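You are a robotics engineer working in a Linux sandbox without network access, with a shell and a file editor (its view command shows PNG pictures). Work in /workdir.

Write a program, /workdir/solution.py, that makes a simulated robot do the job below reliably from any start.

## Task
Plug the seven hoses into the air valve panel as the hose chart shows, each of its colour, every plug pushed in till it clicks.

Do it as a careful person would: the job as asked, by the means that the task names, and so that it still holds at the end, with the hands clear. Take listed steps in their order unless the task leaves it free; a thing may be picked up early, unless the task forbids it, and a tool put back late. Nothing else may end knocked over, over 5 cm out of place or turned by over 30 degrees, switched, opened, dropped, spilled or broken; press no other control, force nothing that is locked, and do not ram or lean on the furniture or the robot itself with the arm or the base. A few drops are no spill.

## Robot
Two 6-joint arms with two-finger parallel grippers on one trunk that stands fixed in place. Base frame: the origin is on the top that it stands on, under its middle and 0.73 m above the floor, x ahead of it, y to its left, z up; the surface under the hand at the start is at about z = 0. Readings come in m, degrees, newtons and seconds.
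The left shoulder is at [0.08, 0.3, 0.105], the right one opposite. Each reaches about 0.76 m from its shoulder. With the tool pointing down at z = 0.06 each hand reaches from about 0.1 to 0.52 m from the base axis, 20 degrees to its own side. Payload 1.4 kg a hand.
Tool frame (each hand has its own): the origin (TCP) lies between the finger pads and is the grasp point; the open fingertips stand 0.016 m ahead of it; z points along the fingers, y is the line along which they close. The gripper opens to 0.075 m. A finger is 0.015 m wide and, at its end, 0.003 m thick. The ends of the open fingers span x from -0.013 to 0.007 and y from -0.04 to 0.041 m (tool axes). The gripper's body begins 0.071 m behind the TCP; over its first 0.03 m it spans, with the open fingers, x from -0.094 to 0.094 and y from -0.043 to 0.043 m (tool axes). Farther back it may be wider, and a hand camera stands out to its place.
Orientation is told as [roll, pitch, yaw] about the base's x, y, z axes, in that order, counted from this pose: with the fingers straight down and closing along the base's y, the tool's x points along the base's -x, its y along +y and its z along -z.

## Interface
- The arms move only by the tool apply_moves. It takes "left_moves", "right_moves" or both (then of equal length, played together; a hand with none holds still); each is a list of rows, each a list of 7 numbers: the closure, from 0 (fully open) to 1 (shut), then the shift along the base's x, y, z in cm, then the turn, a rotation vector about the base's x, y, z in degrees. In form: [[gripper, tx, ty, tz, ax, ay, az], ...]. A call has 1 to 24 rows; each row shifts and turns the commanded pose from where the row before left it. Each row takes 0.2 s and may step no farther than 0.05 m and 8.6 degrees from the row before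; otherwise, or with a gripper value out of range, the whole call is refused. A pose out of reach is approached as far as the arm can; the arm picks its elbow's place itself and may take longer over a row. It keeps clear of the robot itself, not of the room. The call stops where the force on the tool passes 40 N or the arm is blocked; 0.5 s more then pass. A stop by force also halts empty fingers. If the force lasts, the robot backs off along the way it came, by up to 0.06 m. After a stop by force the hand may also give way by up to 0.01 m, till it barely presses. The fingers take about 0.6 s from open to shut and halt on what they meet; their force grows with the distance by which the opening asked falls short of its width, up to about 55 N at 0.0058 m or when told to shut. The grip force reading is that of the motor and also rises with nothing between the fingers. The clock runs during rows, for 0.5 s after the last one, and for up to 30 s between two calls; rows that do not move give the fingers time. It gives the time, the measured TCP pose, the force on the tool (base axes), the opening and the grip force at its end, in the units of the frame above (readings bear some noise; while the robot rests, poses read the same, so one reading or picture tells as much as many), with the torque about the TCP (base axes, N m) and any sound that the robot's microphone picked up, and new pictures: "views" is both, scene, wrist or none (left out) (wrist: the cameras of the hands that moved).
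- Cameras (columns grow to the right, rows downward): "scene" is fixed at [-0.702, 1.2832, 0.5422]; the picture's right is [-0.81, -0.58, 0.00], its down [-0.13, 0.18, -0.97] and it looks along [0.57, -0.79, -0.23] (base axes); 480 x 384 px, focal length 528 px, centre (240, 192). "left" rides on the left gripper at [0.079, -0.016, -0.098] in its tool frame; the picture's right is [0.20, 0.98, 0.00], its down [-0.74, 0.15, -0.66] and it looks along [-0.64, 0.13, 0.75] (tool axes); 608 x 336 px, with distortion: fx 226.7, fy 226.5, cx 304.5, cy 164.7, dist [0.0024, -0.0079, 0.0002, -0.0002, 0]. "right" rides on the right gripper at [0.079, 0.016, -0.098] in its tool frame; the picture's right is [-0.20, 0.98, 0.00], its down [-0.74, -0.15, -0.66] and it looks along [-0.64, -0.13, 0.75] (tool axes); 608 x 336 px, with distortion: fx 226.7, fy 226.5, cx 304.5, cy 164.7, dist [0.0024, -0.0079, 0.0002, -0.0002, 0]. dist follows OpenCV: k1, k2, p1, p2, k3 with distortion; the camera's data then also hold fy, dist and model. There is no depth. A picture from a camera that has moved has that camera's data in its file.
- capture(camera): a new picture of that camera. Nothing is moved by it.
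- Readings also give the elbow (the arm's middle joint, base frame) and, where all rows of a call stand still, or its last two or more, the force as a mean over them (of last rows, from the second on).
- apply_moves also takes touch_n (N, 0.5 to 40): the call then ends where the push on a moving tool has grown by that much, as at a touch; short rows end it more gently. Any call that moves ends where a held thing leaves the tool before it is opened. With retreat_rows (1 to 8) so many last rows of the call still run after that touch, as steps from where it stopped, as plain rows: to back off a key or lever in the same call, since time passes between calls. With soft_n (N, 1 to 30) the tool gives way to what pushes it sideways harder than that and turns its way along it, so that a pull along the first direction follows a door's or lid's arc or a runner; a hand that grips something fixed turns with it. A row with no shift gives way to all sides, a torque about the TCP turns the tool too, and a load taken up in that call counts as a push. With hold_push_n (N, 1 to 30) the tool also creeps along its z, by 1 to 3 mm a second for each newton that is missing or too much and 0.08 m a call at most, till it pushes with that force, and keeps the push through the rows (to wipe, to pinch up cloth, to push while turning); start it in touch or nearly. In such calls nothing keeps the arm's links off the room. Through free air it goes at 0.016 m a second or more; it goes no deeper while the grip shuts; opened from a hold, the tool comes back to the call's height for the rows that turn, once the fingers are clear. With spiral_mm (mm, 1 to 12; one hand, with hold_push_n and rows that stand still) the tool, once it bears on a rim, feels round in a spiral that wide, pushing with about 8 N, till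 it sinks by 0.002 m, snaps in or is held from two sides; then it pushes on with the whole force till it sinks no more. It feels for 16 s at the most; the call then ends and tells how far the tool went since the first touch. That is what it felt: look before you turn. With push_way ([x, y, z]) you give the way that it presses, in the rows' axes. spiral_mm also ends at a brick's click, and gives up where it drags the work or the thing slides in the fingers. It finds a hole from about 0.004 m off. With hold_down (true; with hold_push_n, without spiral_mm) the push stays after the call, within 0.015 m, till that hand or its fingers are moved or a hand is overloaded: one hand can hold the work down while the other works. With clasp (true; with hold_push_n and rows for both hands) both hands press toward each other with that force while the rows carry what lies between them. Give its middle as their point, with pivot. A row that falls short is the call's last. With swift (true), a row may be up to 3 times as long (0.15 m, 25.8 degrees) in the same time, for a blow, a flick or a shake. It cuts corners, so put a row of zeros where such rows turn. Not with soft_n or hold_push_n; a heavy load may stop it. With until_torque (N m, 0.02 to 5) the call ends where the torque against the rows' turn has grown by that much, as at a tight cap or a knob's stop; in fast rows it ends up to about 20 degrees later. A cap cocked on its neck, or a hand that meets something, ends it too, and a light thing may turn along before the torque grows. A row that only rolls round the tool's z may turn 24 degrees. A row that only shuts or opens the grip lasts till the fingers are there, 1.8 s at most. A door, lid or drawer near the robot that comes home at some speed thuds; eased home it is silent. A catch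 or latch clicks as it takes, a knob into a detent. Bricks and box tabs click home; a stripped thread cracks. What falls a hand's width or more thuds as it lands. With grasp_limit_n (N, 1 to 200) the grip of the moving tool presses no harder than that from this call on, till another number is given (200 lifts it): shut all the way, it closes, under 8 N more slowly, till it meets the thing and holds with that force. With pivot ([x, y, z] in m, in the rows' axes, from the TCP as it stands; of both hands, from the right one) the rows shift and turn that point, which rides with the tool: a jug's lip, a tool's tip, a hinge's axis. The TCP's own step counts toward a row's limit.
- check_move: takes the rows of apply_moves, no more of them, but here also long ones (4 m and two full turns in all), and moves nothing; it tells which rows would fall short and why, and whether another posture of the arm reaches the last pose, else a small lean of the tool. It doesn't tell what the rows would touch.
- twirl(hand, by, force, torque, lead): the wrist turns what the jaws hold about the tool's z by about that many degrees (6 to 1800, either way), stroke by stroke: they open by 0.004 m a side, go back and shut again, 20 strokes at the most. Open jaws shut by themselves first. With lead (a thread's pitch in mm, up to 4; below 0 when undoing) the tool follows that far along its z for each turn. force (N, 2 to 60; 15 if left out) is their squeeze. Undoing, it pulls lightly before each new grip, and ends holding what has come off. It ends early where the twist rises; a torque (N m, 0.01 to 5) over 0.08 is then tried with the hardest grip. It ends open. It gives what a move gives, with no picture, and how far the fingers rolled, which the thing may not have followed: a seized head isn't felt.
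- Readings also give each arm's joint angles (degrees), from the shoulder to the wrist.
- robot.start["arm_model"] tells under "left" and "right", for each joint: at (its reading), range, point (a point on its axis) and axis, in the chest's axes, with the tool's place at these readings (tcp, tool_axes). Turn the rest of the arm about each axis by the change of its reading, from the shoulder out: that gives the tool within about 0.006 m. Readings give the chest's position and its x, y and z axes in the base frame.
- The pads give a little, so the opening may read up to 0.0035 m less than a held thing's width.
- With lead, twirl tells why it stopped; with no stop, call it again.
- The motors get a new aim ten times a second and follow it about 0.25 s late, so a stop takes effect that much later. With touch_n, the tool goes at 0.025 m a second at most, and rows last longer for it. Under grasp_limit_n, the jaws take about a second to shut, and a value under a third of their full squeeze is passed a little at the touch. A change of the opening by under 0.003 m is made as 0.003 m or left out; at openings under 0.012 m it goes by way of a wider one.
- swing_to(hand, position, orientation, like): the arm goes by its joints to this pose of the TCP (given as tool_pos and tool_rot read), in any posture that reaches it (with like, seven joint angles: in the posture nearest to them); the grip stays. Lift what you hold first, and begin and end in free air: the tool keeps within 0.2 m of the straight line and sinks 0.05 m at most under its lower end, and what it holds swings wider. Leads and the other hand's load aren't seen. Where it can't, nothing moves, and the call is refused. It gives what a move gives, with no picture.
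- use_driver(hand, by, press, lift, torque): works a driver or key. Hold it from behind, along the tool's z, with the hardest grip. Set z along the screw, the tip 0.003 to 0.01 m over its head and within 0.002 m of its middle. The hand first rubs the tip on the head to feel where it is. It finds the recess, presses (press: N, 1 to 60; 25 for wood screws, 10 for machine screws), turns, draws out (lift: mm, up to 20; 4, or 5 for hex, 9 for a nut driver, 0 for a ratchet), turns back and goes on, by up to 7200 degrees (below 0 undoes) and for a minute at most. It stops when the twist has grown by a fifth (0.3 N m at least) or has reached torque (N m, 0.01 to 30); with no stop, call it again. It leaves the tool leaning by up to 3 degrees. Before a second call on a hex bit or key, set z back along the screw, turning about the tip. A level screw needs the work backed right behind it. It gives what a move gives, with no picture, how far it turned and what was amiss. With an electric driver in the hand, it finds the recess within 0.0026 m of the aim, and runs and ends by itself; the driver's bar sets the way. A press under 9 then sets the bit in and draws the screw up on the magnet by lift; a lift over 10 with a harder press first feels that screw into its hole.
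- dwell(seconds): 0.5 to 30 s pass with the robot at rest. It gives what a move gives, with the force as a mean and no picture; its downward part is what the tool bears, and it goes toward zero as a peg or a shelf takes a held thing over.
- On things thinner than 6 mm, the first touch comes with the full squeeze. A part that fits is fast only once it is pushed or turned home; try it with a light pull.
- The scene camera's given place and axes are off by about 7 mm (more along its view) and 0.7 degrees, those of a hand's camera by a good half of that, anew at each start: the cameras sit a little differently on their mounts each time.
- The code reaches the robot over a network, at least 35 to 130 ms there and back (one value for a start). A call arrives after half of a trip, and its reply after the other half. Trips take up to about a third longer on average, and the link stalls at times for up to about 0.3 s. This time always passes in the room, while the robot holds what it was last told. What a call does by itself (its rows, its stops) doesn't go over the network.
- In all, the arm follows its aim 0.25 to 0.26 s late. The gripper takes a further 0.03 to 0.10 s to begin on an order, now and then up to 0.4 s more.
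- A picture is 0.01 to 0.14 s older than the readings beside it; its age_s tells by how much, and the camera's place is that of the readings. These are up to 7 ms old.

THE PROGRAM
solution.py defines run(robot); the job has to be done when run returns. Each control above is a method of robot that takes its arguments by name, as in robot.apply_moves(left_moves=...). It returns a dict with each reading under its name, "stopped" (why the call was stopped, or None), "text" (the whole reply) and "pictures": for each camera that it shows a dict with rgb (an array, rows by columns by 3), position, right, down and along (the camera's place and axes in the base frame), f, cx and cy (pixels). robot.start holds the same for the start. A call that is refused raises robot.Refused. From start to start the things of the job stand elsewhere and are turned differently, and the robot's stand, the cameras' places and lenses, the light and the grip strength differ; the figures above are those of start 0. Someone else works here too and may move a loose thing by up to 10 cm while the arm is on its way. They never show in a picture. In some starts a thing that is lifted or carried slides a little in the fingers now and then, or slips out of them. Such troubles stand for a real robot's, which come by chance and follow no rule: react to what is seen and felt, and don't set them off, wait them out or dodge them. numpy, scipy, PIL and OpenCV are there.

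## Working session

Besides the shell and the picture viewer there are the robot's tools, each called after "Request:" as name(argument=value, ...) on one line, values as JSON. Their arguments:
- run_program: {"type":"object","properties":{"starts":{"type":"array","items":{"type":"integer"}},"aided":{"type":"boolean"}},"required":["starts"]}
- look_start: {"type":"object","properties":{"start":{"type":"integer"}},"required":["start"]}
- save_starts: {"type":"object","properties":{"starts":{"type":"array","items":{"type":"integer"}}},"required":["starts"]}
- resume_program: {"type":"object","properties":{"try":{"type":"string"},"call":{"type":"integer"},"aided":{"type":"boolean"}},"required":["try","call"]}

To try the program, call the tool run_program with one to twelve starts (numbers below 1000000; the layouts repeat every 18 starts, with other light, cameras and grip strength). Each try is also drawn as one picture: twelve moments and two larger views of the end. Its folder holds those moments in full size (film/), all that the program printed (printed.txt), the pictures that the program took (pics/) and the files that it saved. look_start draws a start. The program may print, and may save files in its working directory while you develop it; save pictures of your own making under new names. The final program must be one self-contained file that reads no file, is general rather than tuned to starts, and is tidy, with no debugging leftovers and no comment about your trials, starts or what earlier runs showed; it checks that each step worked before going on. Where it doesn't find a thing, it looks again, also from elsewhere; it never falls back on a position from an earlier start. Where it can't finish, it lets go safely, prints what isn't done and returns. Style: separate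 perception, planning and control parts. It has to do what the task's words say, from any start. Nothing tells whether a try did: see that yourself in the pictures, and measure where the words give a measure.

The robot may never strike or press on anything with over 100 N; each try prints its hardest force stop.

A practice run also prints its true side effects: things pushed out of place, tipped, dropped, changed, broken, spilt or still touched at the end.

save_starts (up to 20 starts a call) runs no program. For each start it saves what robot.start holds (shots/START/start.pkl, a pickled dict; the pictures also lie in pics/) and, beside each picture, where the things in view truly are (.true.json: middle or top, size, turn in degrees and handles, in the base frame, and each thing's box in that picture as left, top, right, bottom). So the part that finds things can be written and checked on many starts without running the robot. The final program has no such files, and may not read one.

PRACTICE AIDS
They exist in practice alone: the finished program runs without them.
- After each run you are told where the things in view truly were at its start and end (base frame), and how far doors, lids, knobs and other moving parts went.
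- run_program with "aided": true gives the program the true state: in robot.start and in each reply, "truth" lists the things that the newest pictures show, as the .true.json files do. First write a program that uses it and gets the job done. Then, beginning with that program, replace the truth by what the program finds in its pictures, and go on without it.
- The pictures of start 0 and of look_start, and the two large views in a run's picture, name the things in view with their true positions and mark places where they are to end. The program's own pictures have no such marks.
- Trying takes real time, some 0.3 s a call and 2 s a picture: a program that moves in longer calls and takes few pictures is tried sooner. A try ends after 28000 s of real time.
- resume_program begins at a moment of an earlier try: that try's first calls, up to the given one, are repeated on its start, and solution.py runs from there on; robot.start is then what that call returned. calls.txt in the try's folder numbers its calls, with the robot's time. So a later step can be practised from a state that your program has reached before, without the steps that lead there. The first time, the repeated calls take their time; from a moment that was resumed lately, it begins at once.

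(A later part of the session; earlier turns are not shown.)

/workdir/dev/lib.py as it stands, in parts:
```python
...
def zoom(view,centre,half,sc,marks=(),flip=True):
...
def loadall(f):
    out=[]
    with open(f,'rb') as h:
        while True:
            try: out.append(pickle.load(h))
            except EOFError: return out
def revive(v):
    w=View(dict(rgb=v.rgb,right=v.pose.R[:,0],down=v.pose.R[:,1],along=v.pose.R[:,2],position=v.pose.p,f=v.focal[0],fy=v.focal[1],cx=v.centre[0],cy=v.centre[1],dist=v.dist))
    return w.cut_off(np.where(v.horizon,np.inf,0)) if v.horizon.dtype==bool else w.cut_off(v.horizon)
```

```bash
cd /workdir; cat src/i_job.py; cat dev/trace.py dev/mk.sh dev/e_lean.py dev/lib.py dev/t11.py
```

```text
# ======================================================================================
# The job
# ======================================================================================

class Job:
    TRIES = 9

    def __init__(self, robot):
        start = robot.start
        kinematics = {side: Kinematics(side, start["arm_model"][side], start["chest position"]) for side in SIDES}
        mounts = {side: read_pose(start, side).inverse() @ View(start["pictures"][side]).pose for side in SIDES}
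        self.robot, self.calibration = robot, Calibration(kinematics, mounts)
        self.world = World(self.calibration)
        self.hands = {side: Hand(Arm(robot, side, self.calibration), self.world) for side in SIDES}
        self.active, self.lost_at = None, None

    # ---------------------------------------------------------------- moving about

    def rest_pose(self, side):
        kinematics = self.calibration.kinematics[side]
        swing = kinematics.sign * 0.8
        return Pose(np.r_[kinematics.base[:2], 0.19] + 0.22 * heading(swing), leaning(swing, 0.4))

    def use(self, side, things):
        """The hand of that side, after the other one has made room."""
        if self.active not in (None, side):
            self.hands[self.active].travel(self.rest_pose(self.active), things)
        self.active = side
        return self.hands[side]

    def look_from_best(self, choose, things, least):
        """The view from the pose that choose(viewpoints, joints, soft things) likes best, or None."""
        soft, options = SoftThings(things), []
        for side, hand in self.hands.items():
            worth, tool = choose(hand.viewpoints, hand.arm.q, soft)
            options.append((worth * (1.0 if side == self.active else 0.6), side, tool))
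        worth, side, tool = max(options, key=lambda option: option[0])
        if worth <= least:
            return None
        hand = self.use(side, things)
        hand.travel(tool, things, FULL_OPENING)
        return self.take_in(hand.look())

    # ---------------------------------------------------------------- finding things

    def take_in(self, view):
        """Notes the chart in a view and drops the plugs that have gone; returns it without the panel."""
        world = self.world
        view = view.behind(self.calibration.panel, panel_boxes(tuple(world.seated)))
        for dot in find_chart_dots(view, self.calibration.panel):
            world.dot = dot if world.dot is None else (world.dot + dot) / 2
        for plug in list(world.plugs):
            around = plug.pose.p + grid((-0.01, 0, 0.01), (-0.01, 0, 0.01), [0.0])
            if (shows_well(view.of(plug.colour), around).all()
                    and fullness(view, plug.colour, around, 0.004).max() < 0.3):
                world.forget(plug)
        return view

    def on_table(self, points):
        """Which points lie where a plug can lie on the table and be reached."""
        reach = np.linalg.norm(points[:, None, :2] - POSTS[1:, :2], axis=2).min(1)
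        return (points[:, 0] > 0.0) & (reach < 0.68) & (self.world.gaps(points) > 0.003)

    def note_lying(self, view):
        for colour in COLOURS:
            for plug in find_lying_plugs(view, colour, self.on_table):
                if plug.score > 0.85:
                    self.world.note(plug)

    def find_panel(self):
        """Looks over the table with both hands until the panel's edges are matched; returns the views."""
        shots = []
        for swings in ((-0.6,), (-1.1, 0.0), (0.5,)):
            for side, hand in self.hands.items():
                arm = hand.arm
                for swing in np.multiply(swings, arm.kinematics.sign):
                    tool = Pose(np.r_[arm.kinematics.base[:2], 0.14] + 0.3 * heading(swing), leaning(swing, 0.0))
                    hand.run(joint_line(arm.q, arm.kinematics.inverse(tool)))
                    view = arm.picture()
                    shots.append((*search_panel(view.at(self.calibration.camera(side, arm.q))), side, arm.q, view))
                hand.run(joint_line(arm.q, arm.kinematics.inverse(self.rest_pose(side))))
            shots.sort(key=lambda shot: -shot[0])
            self.calibration.place_panel(shots[0][1])
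            views, matched = [], 0
            for _, _, side, q, view in shots:
                self.calibration.arm_moved(side, q)
                matched = max(matched, self.calibration.see_panel(side, q, view, ()))
                views.append(view.at(self.calibration.camera(side, q)))
            if shots[0][0] > 150 and matched > 130:
                return views
        raise Trouble("the valve panel was not found")

    def survey(self, enough, views=(), middle=None):
        """Looks over the table round the panel, or round a point, until enough() or all is seen."""
        places = grid(np.arange(0.06, 0.7, 0.03), np.arange(-0.81, 0.82, 0.03), [BODY_FLAT])
        if middle is None:
            distance = box_distance(self.calibration.panel.local(places), np.r_[PLATE, -1, 1][None])[:, 0]
            weights = np.exp(-(distance / 0.16) ** 2)
        else:
            weights = np.exp(-(np.linalg.norm(places - middle, axis=1) / 0.13) ** 2)
        keep = self.on_table(places) & (weights > 0.02)
        places, weights, views = places[keep], weights[keep], list(views)
        for _ in range(16):
            for view in views:
                self.note_lying(view)
                weights[np.all([shows_well(view, places + shift) for shift in 0.015 * np.r_[np.eye(3), -np.eye(3)]],
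                               axis=0)] *= 0.1
            if enough():
                return
            views = [self.look_from_best(lambda poses, q, soft: poses.to_cover(places, weights, q, soft),
                                         self.world.soft_things(), 0.2)]
            if views[0] is None:
                return

    def scan(self, colour, middle, radius, likely, anchor=None):
        """A plug of this colour, in any posture within a radius, that is not among the known ones."""
        world, views = self.world, []
        things = world.soft_things() + ([] if anchor is None else world.hanging_hose(anchor))
        around = middle * (1, 1, 0) + np.array([r * heading(a) + UP * z for r in np.array([0.25, 0.5, 0.8]) * radius
                                                for a in np.arange(12) * math.pi / 6 for z in (0.01, 0.045)])
        near = likely * (1, 1, 0) + grid((-0.025, 0, 0.025), (-0.025, 0, 0.025), (0.015, 0.05))
        places, plug = near, None

        def allowed(points):
            known = np.array([other.pose.p for other in world.loose(colour)] + [(9.0, 9.0, 9.0)])
            return ((world.gaps(points) > 0.003) & (np.linalg.norm((points - middle)[:, :2], axis=1) < radius)
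                    & (cKDTree(known).query(points)[0] > 0.018))

        def likelihood(candidate):
            if anchor is None:
                return candidate.score
            ties = np.mean([joined(view, colour, world.seat(anchor).p, candidate.pose.p) for view in views])
            return candidate.score + ties - 10 * max(0.0, world.hose_needed(anchor, candidate.pose) - HOSE_LENGTHS[colour])

        for count in range(1, 10):
            free = places[world.gaps(places) > 0.002]
            view = self.look_from_best(lambda poses, q, soft: poses.to_inspect(free, views, q, soft), things, 0.0)
            if view is None:
                break
            views.append(view)
            if count > 1:
                plug = max(find_plugs(views, colour, allowed, middle, radius), key=likelihood, default=None)
            if plug is None:
                places = near if count < 3 else around
                continue
            places = plug.pose.apply(np.outer((-0.012, 0.0, 0.012), UP))
            if sum(view.of(colour).shows(places).all() for view in views) >= 3 or (plug.score > 0.9 and count > 1):
                break
        return plug

    def candidates(self, colour, anchor):
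        """The plugs from which the next one is to be taken."""
        world = self.world
        if anchor is not None:
            plug = self.scan(colour, world.mouth(anchor), 0.75 * HOSE_LENGTHS[colour], self.lost_at, anchor)
            if plug is None:
                world.forget(*world.loose(colour))
                raise Trouble(f"the other plug of the hose in socket {anchor} was not found")
            return [plug]
        if self.lost_at is not None:
            count = len(world.loose(colour))
            self.survey(lambda: len(world.loose(colour)) > count, middle=self.lost_at)
            plug = None if len(world.loose(colour)) > count else self.scan(colour, self.lost_at, 0.18, self.lost_at)
            if plug is not None:
                world.note(plug)
            self.lost_at = None
        if not world.loose(colour):
            self.survey(lambda: world.loose(colour))
        if not world.loose(colour):
            self.lost_at = self.calibration.panel.p
            raise Trouble(f"no loose {colour} plug was found")
        return world.loose(colour)

    # ---------------------------------------------------------------- plugging

    def plug_in(self, colour, sockets, anchor, daring):
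        """Brings one plug of a hose into one of the sockets."""
        world = self.world
        plugs = self.candidates(colour, anchor)
        planner, goal = Planner(world, colour, sockets, anchor, daring), world.mouth(sockets[0])
        _, grasp = planner.grasp(plugs, lambda option: 5 * np.linalg.norm(option.plug.pose.p - goal)
                                 + 0.4 * (option.side != self.active))
        if grasp is None:
            raise Trouble(f"no {colour} plug can be reached")
        partner = world.partner(grasp.plug)
        things = world.soft_things() + ([] if anchor is None else world.hanging_hose(anchor, grasp.plug))
        hand = self.use(grasp.side, things)
        self.lost_at = grasp.plug.pose.p
        hand.take(grasp, things)
        world.forget(grasp.plug, partner)
        hand.leash = None if anchor is None else (anchor, HOSE_LENGTHS[colour])
        aside = 0.0 if partner is None else np.sign(grasp.closing @ (partner.pose.p - grasp.plug.pose.p))
        planner, things = Planner(world, colour, sockets, anchor, daring), world.soft_things()
        for _ in range(4):
            cost, insertion = planner.insertion(hand.side, hand.held, hand.arm.q, aside)
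            swivel_cost, swivel = planner.swivel(hand.side, hand.held, hand.arm.q)
            if swivel_cost < cost:
                hand.stand_up(swivel, things)
            elif insertion is None:
                break
            elif hand.insert(insertion, things):
                world.seated[insertion.socket] = colour
                self.lost_at = goal + 0.055 * aside * insertion.closing if anchor is None else None
                return
        raise Trouble("the plug could not be brought upright")

    def connect(self, colour, sockets):
        """Plugs one hose in at both ends, trying anew after any trouble."""
        failures = 0
        while failures < self.TRIES:
            empty = [n for n in sockets if n not in self.world.seated]
            if not empty:
                return
            anchor = next((n for n in sockets if n not in empty), None)
            if anchor is not None and self.lost_at is None:
                self.lost_at = self.world.mouth(anchor)
            try:
                self.plug_in(colour, empty, anchor, 0.4 * failures)
            except (Trouble, self.robot.Refused) as trouble:
                failures += 1
                print(f"Hose {sockets[0]}-{sockets[1]}: {trouble}; trying again.")
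                self.recover()
        self.lost_at = None

    def recover(self):
        hand = self.hands[self.active or SIDES[0]]
        holding_plug = hand.held is not None
        hand.put_back(self.world.soft_things())
        if holding_plug:
            self.lost_at = hand.arm.tool.p

    def prepare(self):
        for side, hand in self.hands.items():
            self.calibration.see_fingers(side, View(self.robot.start["pictures"][side]), hand.arm.width)
        views = [self.take_in(view) for view in self.find_panel()]
        for side, hand in self.hands.items():
            lens = View(self.robot.start["pictures"][side]).at(self.calibration.mount(side))
            hand.viewpoints = Viewpoints(self.world, side, lens.cut_off(gripper_horizon(lens, side, FULL_OPENING)))
        self.survey(lambda: len(self.world.plugs) >= 2 * len(CHART), views)

    def run(self):
        self.prepare()
        for colour, *sockets in CHART:
            self.connect(colour, sockets)
        self.hands[self.active].travel(self.rest_pose(self.active), self.world.soft_things())


def run(robot):
    Job(robot).run()


# ---------------- dev harness ----------------
import pickle, time, traceback, os, sys, types
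np.set_printoptions(suppress=True, precision=1, linewidth=220)
SPY=None; T0=time.time(); DEPTH=[0]; D=math.degrees
def log(*a):
    with open('dev.txt','a') as f: print('[%d]'%(SPY.n if SPY else 0)+' '*DEPTH[0],*a,file=f)
class Spy:
    def __init__(s,robot,n0=0):
        s.r=robot; s.start=robot.start; s.Refused=robot.Refused; s.n=n0; s.truth=[]; s.t=0; s.pics=0; s.last=None
    def __getattr__(s,name):
        if name.startswith('__'): raise AttributeError(name)
        f=getattr(s.r,name)
        def g(**k):
            try: r=f(**k)
            except s.Refused as e: log('REFUSED',e); raise
            s.n+=1; s.t=r.get('time_s',s.t)
            if name=='capture': s.truth=r.get('truth',[]); s.pics+=1; cv2.imwrite('p%04d_%s.jpg'%(s.n,k['camera']),r['pictures'][k['camera']]['rgb'][...,2::-1],[1,92])
            if r.get('stopped'): log('STOP',r['stopped'][:110])
            for l in r['text'].split('\n'):
                if not l.startswith(('left_','right_','time_s','chest','stopped','left joints','right joints')) and name!='capture' and l.strip(): log('>',l[:200])
            return r
        return g
    def __reduce__(s): return (dict,())
def hs(h): return 'none' if h is None else 'p%s phi %.0f along %.1f'%(h.p*1000,D(hold_angle(h)),hold_place(h)*1000)
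def ps(p): return 'none' if p is None else '%s %s ax%s sc %.2f'%(p.colour,(p.pose.p*1000).round(),(p.axis*10),p.score)
def near_truth(colour,x):
    P=[t for t in SPY.truth if t['name']==colour+' hose plug']
    if not P: return None
    return min(P,key=lambda t:np.linalg.norm(np.array(t['centre'])-x))
def ts(colour,pose):
    x=pose.apply(UP*0.0031); t=near_truth(colour,x)
    return '' if t is None else '| truth d%s tilt %s (est %.0f)'%(((np.array(t['centre'])-x)*1000).round(),t['tilt'],D(math.acos(min(1,abs(pose.R[2,2])))))
def wrap(owner,name,before=None,after=None):
    f=owner[name] if isinstance(owner,dict) else getattr(owner,name)
    def g(*a,**k):
        if before: log(name,before(*a,**k))
        DEPTH[0]+=1; t=time.time()
        try: r=f(*a,**k)
        except Trouble as e:
            if not hasattr(e,'said'): e.said=1; log('TROUBLE',name,e)
            raise
        finally: DEPTH[0]-=1
        if after: log(name,'->',after(r,*a,**k),'(%.1fs)'%(time.time()-t) if time.time()-t>1.5 else '')
        return r
    if isinstance(owner,dict): owner[name]=g
    else: setattr(owner,name,g)
def tl(T): return '%s h %.0f lean %.0f'%((T.p*1000).round(),D(math.atan2(-T.R[0,1],T.R[1,1])),D(math.acos(min(1,-T.R[2,2]))))
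def tipof(h,i): return ((h.arm.tool@h.held).apply(UP*STEM_END)-h.world.mouth(i.socket))*1000
def save_ck(job,*a):
    JOB[0]=job; vp={s:h.viewpoints for s,h in job.hands.items()}
    for h in job.hands.values(): h.viewpoints=None; h.arm.reply=None
    pickle.dump(job,open('ck_%d.pkl'%SPY.n,'wb'))
    if not os.path.exists('lens.pkl'): pickle.dump({s:v.lens for s,v in vp.items()},open('lens.pkl','wb'))
    for s,h in job.hands.items(): h.viewpoints=vp[s]
    return '==== %s sim %.0f real %.0f pics %d'%(a,SPY.t,time.time()-T0,SPY.pics)
G=globals()
_fhp=fit_held_plug
def fit_held_plug(view,colour,expected):
    h=JOB[0].hands[JOB[0].active]; v=copy.copy(view); v.grey=v.colours=None; v.horizon=v.horizon>0
    with open('held.pkl','ab') as f: pickle.dump((SPY.n,h.side,v,colour,expected,h.arm.tool,SPY.truth,h.arm.width),f)
    return _fhp(view,colour,expected)
JOB=[None]
wrap(Job,'plug_in',save_ck)
wrap(Job,'find_panel',None,lambda r,j:'%d views %s'%(len(r),j.calibration.state[:3]*1000))
wrap(Job,'survey',None,lambda r,j,*a,**k:'%s dot %s'%([len(j.world.loose(c)) for c in COLOURS],j.world.dot is not None))
wrap(Job,'scan',None,lambda r,j,c,*a,**k:ps(r)+(ts(c,r.pose) if r else ''))
wrap(G,'find_plugs',None,lambda r,v,*a:'%d views: '%len(v)+'; '.join(ps(p) for p in r))
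wrap(Hand,'take',lambda h,g,t:'%s %s | %s | tool %s'%(g.side,ps(g.plug),hs(g.held),tl(g.tool)),lambda r,h,*a:'%s w %.1f'%(hs(h.held),h.arm.width*1000))
wrap(Hand,'find_again',None,lambda r,h,g,drop=0:'%s %s drop %.1f err %s %s'%(r,ps(g.plug),drop*1000,(g.tool.p-h.arm.tool.p)*1000,ts(g.plug.colour,g.plug.pose)))
wrap(Hand,'see_held',None,lambda r,h:'%s w %.1f %s'%(hs(h.held),h.arm.width*1000,ts(h.grasp.plug.colour,h.arm.tool@h.held)))
wrap(Hand,'stand_up',lambda h,s,t:'%s sense %d slope %.0f end %.0f'%((s.spot[:2]*1000).round(),s.sense,D(s.slope),D(s.angle)))
wrap(Hand,'insert',lambda h,i,t:'%d %s'%(i.socket,tl(i.tool(h.world,h.held))),lambda r,*a:r)
wrap(Hand,'press',lambda h,i,*a:'from %s'%tipof(h,i),lambda r,h,i,*a:'tip %s F %s w %.1f'%(tipof(h,i),h.arm.force,h.arm.width*1000))
wrap(Hand,'learn_from_rim',None,lambda r,h,i:'tip %s %s'%(tipof(h,i),hs(h.held)))
wrap(Hand,'put_back',lambda *a:'')
wrap(Hand,'travel',None,lambda r,h,T,*a:'%s %s F %s'%(h.side,tl(T),h.arm.force))
for n in ('run','glide','joints'): wrap(Hand,n)
_run=run
def run(robot):
    global SPY
    m=types.ModuleType('<run_path>'); m.__dict__.update(globals()); sys.modules['<run_path>']=m
    SPY=Spy(robot,RESUME[1] if RESUME else 0)
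    try:
        if not RESUME: _run(SPY)
        else:
            job=pickle.load(open('/workdir/runs/%s/ck_%d.pkl'%RESUME,'rb')); job.robot=SPY
            lens=pickle.load(open('/workdir/runs/%s/lens.pkl'%RESUME[0],'rb'))
            for s,h in job.hands.items(): h.arm.robot=SPY; h.viewpoints=Viewpoints(job.world,s,lens[s])
            job.prepare=lambda:None
            del job.prepare; Job.prepare=lambda j:None
            job.run()
    except Stop: log('stopped by harness')
    except Exception: log(traceback.format_exc()); print(traceback.format_exc()[-400:])
    log('END sim %.0f real %.0f pics %d'%(SPY.t,time.time()-T0,SPY.pics))
class Stop(BaseException): pass
COUNT=[0]
_plug_in=Job.plug_in
def _limited(*a):
    COUNT[0]+=1
    if COUNT[0]>LIMIT: save_ck(a[0]); raise Stop
    return _plug_in(*a)
Job.plug_in=_limited
#!/bin/bash
# mk.sh LIMIT [run call] : build solution.py with the tracer
cd /workdir; cat src/*.py dev/trace.py > solution.py
if [ -n "$2" ]; then echo "LIMIT=$1; RESUME=('$2',$3)" >> solution.py; else echo "LIMIT=$1; RESUME=None" >> solution.py; fi
python3 -c "import ast;ast.parse(open('/workdir/solution.py').read())"; python3 -m pyflakes src/../solution.py 2>/dev/null | grep undefined
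CHART=(("blue",1,4),("yellow",7,8),("blue",3,6),("yellow",5,10),("blue",2,9))
_su=Hand.stand_up
def su(h,s,t):
    _su(h,s,t)
    if abs(hold_angle(h.held)-s.angle)<0.5:
        T=h.arm.tool; P=Pose(T.p+UP*0.01,T.R@turn([0,-0.3,0]))
        try: h.glide(P); log('LEANED',tl(h.arm.tool)); h.see_held()
        except Trouble: pass
Hand.stand_up=su
Job.connect=lambda j,c,s:(setattr(j,'lost_at',None),_one(j,c,s))
def _one(j,c,s):
    try: j.plug_in(c,list(s),None,0.0)
    except Trouble as e: j.recover()
import pickle,glob,sys,time,json
exec(''.join(open(f).read() for f in sorted(glob.glob('/workdir/src/[a-z]_*.py'))))
np.set_printoptions(suppress=True,precision=2,linewidth=170)
def rq(r,h): return np.delete(np.array(r[h+'_joint angles']),2)
def rpose(r,h): return Pose(np.array(r[h+'_tool_pos']),Rotation.from_euler('xyz',r[h+'_tool_rot'],degrees=True).as_matrix()@np.diag([-1.,1,-1]))
import types
_m=types.ModuleType('<run_path>'); _m.__dict__.update(globals()); sys.modules['<run_path>']=_m
def loadck(p): return pickle.load(open('/workdir/runs/'+p,'rb'))
def calls(run): return {c[0]:c for c in pickle.load(open(f'/workdir/runs/{run}/calls.pkl','rb'))}
def zoom(view,centre,half,sc,marks=(),flip=True):
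    "crop around a 3D point; marks = list of (points3d, bgr)"
    c=np.rint(view.project(centre)).astype(int); hw,hh=(half,half) if np.isscalar(half) else half
    M=np.array([[sc,0,-(c[0]-hw)*sc+(sc-1)/2],[0,sc,-(c[1]-hh)*sc+(sc-1)/2]],float)
    im=cv2.warpAffine(np.ascontiguousarray(view.rgb[...,::-1]),M,(int(2*hw*sc),int(2*hh*sc)),flags=cv2.INTER_CUBIC)
    for pts,col in marks:
        for p in view.project(np.atleast_2d(pts)):
            q=M@np.r_[p,1]; cv2.circle(im,(int(round(q[0])),int(round(q[1]))),1,col,-1)
    return im[::-1,::-1].copy() if flip else im
def plugpts(view,P):
    pts=plug_outline(view,P)[0]
    ring=np.array([heading(a) for a in np.arange(12)*np.pi/6])*STEM_RADIUS+UP*STEM_END
    return P.apply(np.vstack([pts,ring]))
def held_at(p,phi):
    a=np.array([math.cos(phi),0,math.sin(phi)]); y=np.array([0,1.,0]); return Pose(np.array(p,float),np.column_stack([np.cross(y,a),y,a]))
def survey(s):
    st,o=pickle.load(open(glob.glob(f'/workdir/runs/0[12][019]_start{s}/survey.pkl')[0],'rb'))
    kin={h:Kinematics(h,st['arm_model'][h],st['chest position']) for h in SIDES}
    mounts={h:read_pose(st,h).inverse()@View(st['pictures'][h]).pose for h in SIDES}
    cal=Calibration(kin,mounts)
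    for h in SIDES: assert cal.see_fingers(h,View(st['pictures'][h]),0.075)
    V=[];T={}
    for h,q,w,pic,tr in o:
        v=View(pic); v=v.cut_off(gripper_horizon(v.at(cal.mount(h)),h,w)); V.append((h,q,v))
        for t in tr: T[(t['name'],tuple(np.round(t['centre'],2)))]=t
    return st,cal,V,list(T.values())
def calibrated(s):
    st,cal,V,T=survey(s); cal.state,cal.covariance,cal.last_q=pickle.load(open('/workdir/dev/cals.pkl','rb'))[s]
    W=[]
    for h,q,v in V:
        cal.arm_moved(h,q); cal.see_panel(h,q,v,()); W.append(v.at(cal.camera(h,q)))
    return st,cal,W,T
def loadall(f):
    out=[]
    with open(f,'rb') as h:
        while True:
            try: out.append(pickle.load(h))
            except EOFError: return out
def revive(v):
    w=View(dict(rgb=v.rgb,right=v.pose.R[:,0],down=v.pose.R[:,1],along=v.pose.R[:,2],position=v.pose.p,f=v.focal[0],fy=v.focal[1],cx=v.centre[0],cy=v.centre[1],dist=v.dist))
    return w.cut_off(np.where(v.horizon,np.inf,0)) if v.horizon.dtype==bool else w.cut_off(v.horizon)
exec(open('dev/lib.py').read())
ims=[]
for f in sorted(glob.glob('runs/023_*/held.pkl')):
    for n,side,v,colour,exp,tool,truth,w in loadall(f):
        if abs(hold_angle(exp)-1.45)>0.5: continue
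        v=revive(v); im=zoom(v,np.array([0,0,0.024]),(17,32),6)
        cv2.putText(im,'%s %d'%(f.split('/')[1][9:],n),(3,14),0,0.5,(0,255,0),1); ims.append(im)
print(len(ims)); ims=ims[:32]
while len(ims)%8: ims.append(ims[0]*0)
cv2.imwrite('v/a.png',np.vstack([np.hstack(ims[k:k+8]) for k in range(0,len(ims),8)]))
```

```bash
cd /workdir; grep -l spiral dev/*.py; cat runs/023_start2/dev.txt | cut -c1-210 | head -150; head -60 runs/023_start2/calls.txt
```

```text
dev/x10.py
dev/x5.py
[6] find_panel -> 2 views [368.7  19.7  -1.5] (14.3s)
[7]  travel -> left [143. 113. 110.] h -21 lean 0 F [0.6 0.9 0.8] (5.4s)
[8] survey -> [3, 4, 4] dot True (8.0s)
[8] plug_in ==== ('blue', [1, 4], None, 0.0) sim 17 real 23 pics 3
[8]  take left blue [195. 162.   6.] ax[  0.6 -10.   -0. ] sc 0.99 | p[-10.8   0.   12.4] phi 170 along -11.0 | tool [194. 175.  17.] h -86 lean 10
[9]   travel -> left [194. 175.  62.] h -86 lean 10 F [ 1.  -1.3  1.1] (4.4s)
[10]   find_again -> True blue [197. 161.   6.] ax[  0.6 -10.    0.1] sc 0.99 drop 0.0 err [ -0.1   1.3 -46.8] | truth d[-2.  3. -0.] tilt 90 (est 89) 
[12]   STOP stopped in row 4 (left hand): the force on the tool changed by as much as was asked; the commanded pose now li
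[13]   find_again -> True blue [197. 160.   6.] ax[  0.7 -10.    0.2] sc 0.99 drop 0.5 err [ 1.7 -2.4 -0.7] | truth d[-2.  4. -0.] tilt 90 (est 89) 
[16]   STOP stopped in row 4 (left hand): the force on the tool changed by as much as was asked; the commanded pose now li
[17]   find_again -> False blue [197. 160.   6.] ax[  0.7 -10.    0.2] sc 0.99 drop 0.2 err [ 1.6 -0.3 -0.6] | truth d[-2.  4. -0.] tilt 90 (est 89) 
[19]  take -> p[-11.2   0.   12.8] phi 170 along -11.5 w 11.8 (24.8s)
[19]  stand_up [-97. 162.] sense 1 slope 25 end 80
[20]   travel -> left [269. 223.  66.] h -90 lean 15 F [-0.5 -1.   0.9] (9.5s)
[21]   see_held -> p[-11.    0.4  13. ] phi 168 along -11.3 w 11.8 | truth d[-2.  1.  0.] tilt 66 (est 63) (1.6s)
[27]   see_held -> p[ 1.5  0.9 21.1] phi 84 along -10.7 w 11.8 | truth d[-2.  3.  4.] tilt 0 (est 6) (1.5s)
[28]  LEANED [272. 194. 109.] h -94 lean 29
[29]  see_held -> p[ 1.   1.3 23.3] phi 87 along -12.9 w 11.8 | truth d[-3.  6.  4.] tilt 17 (est 26) (1.6s)
[29]  insert 1 [285.  62.  75.] h -91 lean 3
[30]   travel -> left [285.  62. 109.] h -91 lean 3 F [-2.7  2.4 -2.1] (7.9s)
[32]   see_held -> p[ 1.4  0.9 22.4] phi 85 along -12.0 w 11.7 | truth d[-4.  3.  4.] tilt 9 (est 2) (2.0s)
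[36]   press from [-0.  -0.5  5.2]
[37]   press -> tip [-0.4  1.1 -6.1] F [-0.5 -1.5 10.8] w 11.7 (7.9s)
[37]   press from [-0.4  1.1 -6.1]
[38]   press -> tip [-2.3  2.5 -8.3] F [-0.9 -2.3 24.7] w 11.7 (5.7s)
[38]   press from [-2.3  2.5 -8.3]
[39]   press -> tip [ -2.9   2.9 -11.9] F [-0.4 -1.7 31. ] w 11.7 (4.7s)
[41]   TROUBLE insert the plug did not click in socket 1
[41] put_back 
[42]  travel -> left [196. 173.  56.] h -86 lean 11 F [ 0.  -1.2  0.8] (8.4s)
[43]  STOP stopped in row 7 (left hand): the force on the tool changed by as much as was asked; the commanded pose now li
[45] plug_in ==== ('yellow', [7, 8], None, 0.0) sim 75 real 187 pics 10
[47]  travel -> left [213. 458. 190.] h 46 lean 23 F [-1.4 -1.2 -1.4] (27.0s)
[47]  take right yellow [ 402. -250.    6.] ax[ 2.6  9.7 -0. ] sc 0.99 | p[-10.8   0.   12.4] phi 170 along -11.0 | tool [ 398. -262.   17.] h 75 lean 10
[48]   travel -> right [ 398. -262.   62.] h 75 lean 10 F [-2.7 -0.3 -1.5] (16.8s)
[49]   find_again -> True yellow [ 402. -246.    6.] ax[2.6 9.6 0.1] sc 0.99 drop 0.0 err [ -2.2   1.1 -49.6] | truth d[-3. -4. -0.] tilt 90 (est 89) (2.7s)
[51]   STOP stopped in row 4 (right hand): the force on the tool changed by as much as was asked; the commanded pose now l
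[52]   find_again -> True yellow [ 401. -247.    6.] ax[2.6 9.7 0.2] sc 0.99 drop 0.1 err [ 0.3 -0.8 -1.9] | truth d[-2. -3. -0.] tilt 90 (est 89) (1.9s)
[54]  take -> p[-10.8  -0.   14.2] phi 171 along -11.2 w 11.8 (47.5s)
[54]  stand_up [  20. -162.] sense 1 slope 25 end 80
[55]   travel -> right [ 387. -181.   67.] h 90 lean 16 F [-2.6 -2.6 -2. ] (11.4s)
[56]   see_held -> p[-6.9  0.  12.8] phi 177 along -7.0 w 11.8 | truth d[-1.  1. -3.] tilt 65 (est 71) (2.3s)
[62]   see_held -> p[ 1.9 -0.2 18. ] phi 76 along -7.7 w 11.7 | truth d[-1.  1. -1.] tilt 4 (est 5) (2.4s)
[63]  LEANED [ 387. -159.   95.] h 90 lean 26
[64]  see_held -> p[ 1.8 -0.3 18.2] phi 78 along -7.9 w 11.7 | truth d[-1. -0. -1.] tilt 21 (est 14) (2.9s)
[64]  insert 7 [ 374. -115.   70.] h 19 lean 12
[65]   travel -> right [ 374. -115.  104.] h 19 lean 12 F [1.5 1.  1.3] (22.5s)
[67]   see_held -> p[ 1.2 -0.3 20. ] phi 84 along -9.6 w 11.7 | truth d[-2. -2.  0.] tilt 7 (est 6) (2.3s)
[71]   press from [3.1 1.7 0.9]
[72]   press -> tip [-0.4  0.3 -6.4] F [0.2 0.7 8.1] w 11.7 (13.3s)
[72]   press from [-0.4  0.3 -6.4]
[73]    > heard: snap
[73]   press -> tip [ -1.5   1.  -16.9] F [ 0.4  0.9 23. ] w 11.7 (9.3s)
[76]  insert -> True (97.4s)
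[76] plug_in ==== ('blue', [3, 6], None, 0.0) sim 131 real 442 pics 16
[76]  take right blue [ 312. -256.    6.] ax[ 0.2 10.  -0.1] sc 0.98 | p[-10.8   0.   12.4] phi 170 along -11.0 | tool [ 312. -269.   17.] h 89 lean 10
[77]   travel -> right [ 312. -269.   62.] h 89 lean 10 F [2.  0.5 0.8] (16.8s)
[78]   find_again -> True blue [ 310. -254.    6.] ax[ 0.2 10.   0.1] sc 0.98 drop 0.0 err [ -4.3   0.6 -47.4] | truth d[-1. -2. -0.] tilt 90 (est 90) (1.8s)
[80]   STOP stopped in row 5 (right hand): the force on the tool changed by as much as was asked; the commanded pose now l
[81]   find_again -> True blue [ 309. -254.    6.] ax[ 0.  10.   0.1] sc 0.98 drop 1.4 err [ 1.4  0.5 -1.6] | truth d[-0. -2. -0.] tilt 90 (est 89) (1.6s)
[83]  take -> p[-11.1  -0.   12.6] phi 171 along -11.3 w 11.8 (46.8s)
[83]  stand_up [ -74. -162.] sense 1 slope 25 end 80
[84]   travel -> right [ 293. -182.   66.] h 90 lean 16 F [-3.  -2.1 -1.2] (11.7s)
[85]   see_held -> p[-9.4 -0.1 11.8] phi 174 along -9.5 w 11.8 | truth d[ 1. -2. -3.] tilt 65 (est 68) (2.0s)
[91]   see_held -> p[-0.  -0.5 19.9] phi 91 along -9.4 w 11.7 | truth d[-2. -2.  2.] tilt 9 (est 9) (1.9s)
[92]  LEANED [ 290. -159.   92.] h 89 lean 25
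[93]  see_held -> p[-0.7 -0.4 21.7] phi 94 along -11.2 w 11.7 | truth d[-2. -4.  2.] tilt 26 (est 30) (2.1s)
[93]  insert 3 [283. -21.  74.] h 133 lean 4
[94]   travel -> right [283. -21. 108.] h 133 lean 4 F [0.8 0.6 0.9] (20.9s)
[96]   see_held -> p[ 0.5 -0.1 19.5] phi 87 along -9.0 w 11.7 | truth d[-0.  0.  1.] tilt 4 (est 8) (2.9s)
[100]   press from [-0.1  0.8  4.6]
[101]   press -> tip [-0.4  0.5 -2.5] F [ 0.2  2.  13. ] w 11.7 (10.9s)
[103]    see_held -> p[ 0.8 -0.2 17. ] phi 83 along -6.6 w 11.7 | truth d[-1. -0. -2.] tilt 4 (est 4) (2.5s)
[103]   learn_from_rim -> tip [-1.9 -3.2  0. ] p[ 0.4 -0.3 17.8] phi 83 along -7.3 (7.1s)
[108]   press from [-1.3 -1.1  3.7]
[109]   press -> tip [ 1.4  1.4 -1.1] F [-0.5 -0.5 12.9] w 11.7 (10.7s)
[111]    see_held -> p[ 0.4 -0.2 18.7] phi 85 along -8.2 w 11.7 | truth d[-1. -1. -0.] tilt 8 (est 3) (1.8s)
[111]   learn_from_rim -> tip [0.7 0.7 0. ] p[ 0.8 -0.1 17.9] phi 85 along -7.4 (7.1s)
[116]   press from [-1.  -2.5  0.8]
[117]   press -> tip [-0.9  0.3 -6.3] F [2.1 0.2 8.6] w 11.7 (10.2s)
[117]   press from [-0.9  0.3 -6.3]
[118]   press -> tip [-2.7 -1.1 -9. ] F [-0.3  0.  23.1] w 11.7 (6.2s)
[118]   press from [-2.7 -1.1 -9. ]
[119]   press -> tip [ -3.9  -2.1 -13.2] F [ 0.4  0.1 29.4] w 11.7 (5.5s)
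[121]   TROUBLE insert the plug did not click in socket 3
[121] put_back 
[122]  travel -> right [ 309. -267.   56.] h 90 lean 11 F [-0.6  1.2  0.7] (14.7s)
[123]  STOP stopped in row 7 (right hand): the force on the tool changed by as much as was asked; the commanded pose now l
[125] stopped by harness
[125] END sim 206 real 794 pics 24
1 2.0 s apply_moves
2 2.1 s capture
3 5.9 s apply_moves
4 7.9 s apply_moves
5 7.9 s capture
6 11.6 s apply_moves
7 17.1 s apply_moves
8 17.2 s capture
9 22.0 s apply_moves
10 22.0 s capture
11 24.1 s apply_moves
12 25.6 s apply_moves
13 25.7 s capture
14 27.1 s apply_moves
15 28.2 s apply_moves
16 29.7 s apply_moves
17 29.8 s capture
18 30.8 s apply_moves
19 32.8 s apply_moves
20 36.4 s apply_moves
21 36.5 s capture
22 37.4 s apply_moves
23 39.3 s apply_moves
24 44.5 s apply_moves
25 45.7 s apply_moves
26 47.5 s apply_moves
27 47.6 s capture
28 49.3 s apply_moves
29 49.3 s capture
30 51.8 s apply_moves
31 53.6 s apply_moves
32 53.6 s capture
33 54.9 s apply_moves
34 56.1 s apply_moves
35 57.3 s apply_moves
36 58.5 s apply_moves
37 61.2 s apply_moves
38 63.2 s apply_moves
39 64.6 s apply_moves
40 66.0 s apply_moves
41 67.7 s apply_moves
42 70.3 s apply_moves
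43 72.2 s apply_moves
44 73.0 s apply_moves
45 75.0 s apply_moves
46 81.8 s apply_moves
47 83.2 s apply_moves
48 88.2 s apply_moves
49 88.3 s capture
50 90.5 s apply_moves
51 92.0 s apply_moves
52 92.0 s capture
53 93.0 s apply_moves
54 95.0 s apply_moves
55 97.2 s apply_moves
56 97.3 s capture
57 98.2 s apply_moves
58 100.2 s apply_moves
59 105.4 s apply_moves
60 106.7 s apply_moves
```

```bash
cd /workdir; grep -n spiral dev/*.py | cut -c1-260; ls runs; nproc; free -g
```

```text
dev/x10.py:11:    L.send(L.still(5),hold_push_n=25,spiral_mm=3,push_way=[0,0,-1]); say('spiral'); L.look(); tplug(L,'blue')
dev/x5.py:11:    L.send(L.still(5),hold_push_n=20,spiral_mm=4,push_way=[0,0,-1]); say('spiral'); log(L.reply['text'])
002_start1
003_start2
004_start2
004_start20
005_start2
006_start2
007_start2
008_start2
009_start2
010_start2
011_start2
012_start2
013_start2
014_start2
015_start2
016_start2
017_start2
018_start2
019_start0
019_start16
020_start1
020_start10
020_start11
020_start12
020_start2
020_start3
020_start4
020_start5
020_start6
020_start7
020_start8
020_start9
021_start13
021_start14
021_start15
021_start17
022_start2
023_start0
023_start10
023_start16
023_start2
2
               total        used        free      shared  buff/cache   available
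Mem:               3           0           3           0           0           3
Swap:              0           0           0
```

```bash
cd /workdir; cat dev/x5.py dev/x10.py | cut -c1-240; grep -l spiral runs/*/*.txt; for f in $(grep -l spiral runs/*/*.txt); do echo $f; grep -B6 -A8 spiral $f | cut -c1-330; done
```

```text
N0=41
def main(robot):
    cal,arms,held=restore(robot,'009_start2/ck_c.pkl'); L,R=arms['left'],arms['right']
    S=cal.panel.apply(np.r_[SOCKETS[5],COLLAR_TOP])
    def tip(): return (L.tool@held).apply(UP*STEM_END)
    def say(t): log('[%d]'%robot.n,t,'t',L.reply['time_s'],'tip',(tip()-S)*1000,'axis',(L.tool@held).R[:,2],'F',L.reply.get('left_mean force',L.force),L.reply['left_moment'],'w',L.width)
    say('start')
    lgo(R,Pose(np.array([0.40,-0.02,0.11]),lean(80,45)))
    T=L.tool.shifted(heading(math.radians(70))*0.0022); L.move([T]); say('shift'); 
    L.move([T.shifted(-UP*0.004)]); say('down'); L.look(); R.look()
    L.send(L.still(5),hold_push_n=20,spiral_mm=4,push_way=[0,0,-1]); say('spiral'); log(L.reply['text'])
    L.look(); R.look(); log(truth(L))
    L.send(L.still(5)); say('still')
N0=51
def main(robot):
    cal,arms,held=restore(robot,'015_start2/ck_c.pkl'); L,R=arms['left'],arms['right']
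    n=1; b=heading(math.radians(-25))
    def S(): return cal.panel.apply(np.r_[SOCKETS[n],COLLAR_TOP])
    def at(h):
        P=Pose(S()+UP*(h+STEM_END),np.column_stack([-b,np.cross(-UP,-b),-UP])); return P@held.inverse()
    def tip(): return (L.tool@held).apply(UP*STEM_END)
    def say(t): log('[%d]'%robot.n,t,'t',L.reply['time_s'],'tip',(tip()-S())*1000,'axis',(L.tool@held).R[:,2],'F',L.reply.get('left_mean force',L.force),L.reply['left_moment'],'w',L.width)
    L.move([at(-0.002)]); say('down')
    L.send(L.still(5),hold_push_n=25,spiral_mm=3,push_way=[0,0,-1]); say('spiral'); L.look(); tplug(L,'blue')
    L.goal=L.q; L.lead=L.lead*0
    L.send(L.still(3)); say('still')
    checkpoint(robot,'c2',(cal,arms,held))
    L.grip(0.025); lgo(L,L.tool.shifted(UP*0.07)); L.look(); tplug(L,'blue'); log(truth(L)[:3])
    checkpoint(robot,'d',(cal,arms,held))
runs/011_start2/dev.txt
runs/016_start2/dev.txt
runs/011_start2/dev.txt
[42] lgo right err mm [-1.97 -0.22 -1.06] dq [ 0.16 -0.5   0.94 -0.68  0.17  0.1 ] F [-2.3 -2.3 -1. ] w 0.075
[43] shift t 59.3 tip [-1.28  0.27  4.42] axis [-0.03 -0.02 -1.  ] F [0.01, -0.93, 0.56] [-0.01, 0.03, 0.04] w 0.0118
[44] down t 60.5 tip [-0.51  0.83  1.49] axis [-0.03 -0.02 -1.  ] F [-0.04, -0.57, 1.69] [0.01, 0.04, 0.0] w 0.0118
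   [47] STOP stopped in row 5 (left hand): it sank and bears again, or is held from two sides; the commanded pose is now the measured one
   [47] > the left tool went since the first touch: [0.0068, 0.0039, -0.0135]
   [47] > stopped in row 5 (left hand): it sank and bears again, or is held from two sides; the commanded pose is now the measured one
[47] spiral t 71.0 tip [ 19.83  -0.13 -19.29] axis [ 0.12 -0.07 -0.99] F [-1.81, 0.4, 7.39] [0.04, 0.0, -0.08] w 0.0118
time_s: 71.0
left_tool_pos: [0.3863, 0.1614, 0.0466]
left_tool_rot: [1.1, -60.9, -21.2]
left_contact_force: [-7.0, 3.3, 7.2]
left_mean force: [-1.81, 0.4, 7.39]
left_moment: [0.04, 0.0, -0.08]
left_grip_width: 0.0118
left_grasp_force: 56.6
runs/016_start2/dev.txt
[52] down t 58.9 tip [ 0.53 -0.5  -1.03] axis [ 0.01  0.   -1.  ] F [1.16, -0.42, 1.18] [0.01, 0.01, -0.04] w 0.0117
   [53] > the left tool went since the first touch: [-0.0004, -0.0001, 0.0]
[53] spiral t 76.5 tip [ 1.77  0.84 -4.63] axis [ 0.02 -0.   -1.  ] F [-0.43, 0.93, 9.0] [0.06, 0.06, 0.06] w 0.0117
      truth [0.281, 0.062, 0.062] tilt 1 in tool [ 5.41 -0.45 23.27] lean 11.0 F [-0.43, 0.93, 9.0] w 0.0117 55.8
[55] still t 77.8 tip [ 1.8   0.79 -4.73] axis [ 0.02 -0.01 -1.  ] F [-1.11, -0.27, 7.07] [0.04, 0.01, 0.03] w 0.0117
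== checkpoint c2 call 55
[57] lgo left err mm [-1.14  1.77 -8.25] dq [-0.12  0.12  1.74 -1.01 -0.02  0.28] F [-1.9  2.  -2.9] w 0.0246
      truth [0.22, 0.027, 0.006] tilt 90 in tool [ 68.19 -57.58 124.16] lean 9.7 F [-1.81, 1.57, -1.19] w 0.0246 0.1
[('blue hose plug', array([0.22, 0.01, 0.01]), 90), ('blue hose plug', array([0.22, 0.03, 0.01]), 90), ('blue hose plug', array([ 0.21, -0.23,  0.01]), 90)]
== checkpoint d call 58
```

```bash
cd /workdir; cat > dev/t12.py <<'E'
exec(open('dev/lib.py').read())
import sys
want=[tuple(a.split(':')) for a in sys.argv[1:]]
ims=[]
for s,k in want:
  for n,side,v,colour,exp,tool,truth,w in loadall('runs/023_start%s/held.pkl'%s):
    if n==int(k):
        v=revive(v); im=zoom(v,np.array([0,0,0.022]),(20,36),10)
        cv2.putText(im,'%s %d'%(s,n),(3,14),0,0.5,(0,255,0),1); ims.append(im)
cv2.imwrite('v/a.png',np.hstack(ims))
E
python3 dev/t12.py 2:32 2:67 2:96 2:103; for s in 0 10 16; do echo == $s; grep -E "see_held|insert|press ->|snap|TROUBLE|LEANED" runs/023_start$s/dev.txt | cut -c1-130; done
```

```text
== 0
[16]   see_held -> p[-11.4   0.   14.8] phi 164 along -12.1 w 11.8 | truth d[3. 0. 0.] tilt 65 (est 59) (1.9s)
[22]   see_held -> p[ 1.1 -0.7 24.9] phi 87 along -14.4 w 11.8 | truth d[-1. -5.  6.] tilt 5 (est 7) (1.7s)
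[23]  LEANED [ 290. -254.  108.] h 90 lean 28
[24]   TROUBLE see_held the plug does not sit well in the fingers
[24]  insert 1 [284. -38.  77.] h 136 lean 4
[27]    TROUBLE see_held the plug does not sit well in the fingers
[45]   see_held -> p[14.6 -0.4  7.7] phi -9 along -14.8 w 11.8 | truth d[-0. -6. -0.] tilt 67 (est 75) (2.5s)
[51]   see_held -> p[ 1.4 -0.5 22.9] phi 85 along -12.5 w 11.8 | truth d[-1.  2.  3.] tilt 2 (est 5) (2.4s)
[52]  LEANED [ 391. -253.  113.] h -88 lean 27
[53]  see_held -> p[ 2.  -0.4 21.4] phi 82 along -11.1 w 11.8 | truth d[0. 0. 3.] tilt 18 (est 19) (2.1s)
[53]  insert 7 [ 376. -214.   73.] h -88 lean 8
[56]   see_held -> p[ 2.  -0.5 21.7] phi 84 along -11.4 w 11.8 | truth d[-0.  1.  2.] tilt 1 (est 2) (1.8s)
[57]   press -> tip [-1.8  0.  -4.8] F [1.1 0.7 9.2] w 11.8 (12.1s)
[58]   press -> tip [-5.  -0.2 -8.4] F [ 0.2 -0.9 23.7] w 11.8 (8.9s)
[59]   press -> tip [ -5.7  -1.2 -11.8] F [ 0.4  0.3 30.4] w 11.8 (5.2s)
[61]   TROUBLE insert the plug did not click in socket 7
[67]    TROUBLE travel no free way for the right hand
== 10
[22]   see_held -> p[12.9  0.3  5.4] phi -22 along -13.9 w 11.8 | truth d[ 0. -0. -8.] tilt 65 (est 87) (1.8s)
[22]  TROUBLE plug_in the plug could not be brought upright
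[36]   see_held -> p[10.4 -0.3  8.5] phi -8 along -10.6 w 11.8 | truth d[ 2. -2. -2.] tilt 68 (est 74) (1.8s)
[42]   see_held -> p[ 1.2 -1.  24.3] phi 86 along -13.8 w 11.8 | truth d[2. 2. 4.] tilt 4 (est 6) 
[43]  LEANED [ 383. -454.  111.] h -83 lean 27
[44]  see_held -> p[ 1.3 -0.9 24.2] phi 85 along -13.7 w 11.8 | truth d[2. 3. 3.] tilt 13 (est 22) 
[44]  insert 7 [ 373. -414.   76.] h -10 lean 5
[47]   see_held -> p[ 1.8 -0.6 22.3] phi 83 along -11.9 w 11.8 | truth d[-0. -0.  3.] tilt 7 (est 1) (1.9s)
[52]   press -> tip [-1.5  1.1 -3.9] F [ 1.4 -1.4 11.5] w 11.8 (11.5s)
[54]    see_held -> p[ 2.3 -0.6 21.8] phi 80 along -11.5 w 11.8 | truth d[ 1. -1.  1.] tilt 7 (est 4) (2.5s)
[60]   press -> tip [-0.5 -1.7 -6.7] F [-0.9 -0.3  7.7] w 11.8 (12.6s)
[61]   press -> tip [ -2.4  -1.7 -13.7] F [ 0.5  0.8 21.5] w 11.8 (7.8s)
[62]    > heard: snap
[62]   press -> tip [ -4.8  -1.2 -20.6] F [ 0.9  1.1 27.3] w 11.8 (6.4s)
[65]  insert -> True (129.9s)
[78]   see_held -> p[13.3 -0.4 10.2] phi -3 along -13.3 w 11.8 | truth d[ 3. -3. -2.] tilt 65 (est 67) (2.4s)
[84]   see_held -> p[ 0.1 -0.8 24. ] phi 91 along -13.5 w 11.5 | truth d[3. 1. 2.] tilt 10 (est 10) (1.5s)
[85]  LEANED [ 263. -448.  110.] h -91 lean 27
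[86]   TROUBLE see_held the plug does not sit well in the fingers
[86]  insert 3 [ 283. -320.   76.] h -88 lean 1
[89]   see_held -> p[-0.  -0.8 24.3] phi 92 along -13.8 w 11.5 | truth d[ 1. -0.  3.] tilt 1 (est 2) (1.7s)
[91]   press -> tip [-2.6 -0.4 -5.3] F [ 0.1 -0.6 12.7] w 11.5 (9.9s)
[92]   press -> tip [-6.2 -0.6 -9.8] F [-0.1 -1.  26.6] w 11.5 (7.5s)
[93]   press -> tip [ -6.5  -0.7 -10.4] F [ 1.1 -1.1 34. ] w 11.5 (5.2s)
[95]   TROUBLE insert the plug did not click in socket 3
== 16
[17]   see_held -> p[10.2 -0.2  9. ] phi -21 along -10.0 w 11.7 | truth d[ 5.  4. -2.] tilt 64 (est 85) (2.0s)
[17]  TROUBLE plug_in the plug could not be brought upright
[35]   see_held -> p[12.2  0.2  8.3] phi -8 along -12.4 w 11.7 | truth d[-2. -1.  0.] tilt 65 (est 72) (2.2s)
[41]   see_held -> p[ 2.1  0.3 20.6] phi 80 along -10.3 w 11.8 | truth d[-2.  2.  2.] tilt 4 (est 1) (2.2s)
[42]  LEANED [337.  95. 107.] h -89 lean 27
[43]  see_held -> p[ 2.1  0.4 20.7] phi 80 along -10.4 w 11.8 | truth d[-4.  2.  2.] tilt 13 (est 17) (2.4s)
[43]  insert 7 [327. 135.  73.] h -137 lean 10
[46]   see_held -> p[ 1.6  0.6 22.9] phi 85 along -12.5 w 11.8 | truth d[-1.  2.  4.] tilt 4 (est 4) (2.9s)
[51]   press -> tip [ 1.9 -1.8 -5.5] F [ 0.  -2.2 13.6] w 11.8 (11.9s)
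[52]   press -> tip [ -2.   -1.1 -11.5] F [-1.5  1.  26.2] w 11.8 (10.1s)
[53]   press -> tip [ -2.5  -1.3 -12.3] F [-0.2 -0.7 31.4] w 11.8 (6.0s)
[55]   TROUBLE insert the plug did not click in socket 7
[68]   see_held -> p[12.   0.2 12.1] phi 4 along -12.1 w 11.7 | truth d[-2.  3.  1.] tilt 62 (est 60) (2.2s)
[74]   see_held -> p[ 3.2  0.8 25. ] phi 79 along -14.8 w 11.6 | truth d[-3.  7.  5.] tilt 9 (est 2) (2.1s)
[75]  LEANED [243.  87. 106.] h -92 lean 27
[76]  see_held -> p[ 3.4  0.9 24.6] phi 78 along -14.5 w 11.6 | truth d[-4.  7.  4.] tilt 9 (est 15) (2.2s)
[76]  insert 3 [232. 223.  77.] h 58 lean 12
[80]   see_held -> p[ 3.5  0.9 24.4] phi 78 along -14.3 w 11.7 | truth d[-2. -1.  5.] tilt 7 (est 1) (2.0s)
[82]   press -> tip [-1.6  0.5 -6.3] F [-0.7 -0.5 13.3] w 11.7 (10.4s)
[83]   press -> tip [ -5.5   1.2 -10.3] F [-0.5  0.4 26.7] w 11.7 (8.5s)
[84]   press -> tip [ -6.    1.  -10.8] F [-1.4  0.4 34.3] w 11.7 (5.6s)
[86]   TROUBLE insert the plug did not click in socket 3
```

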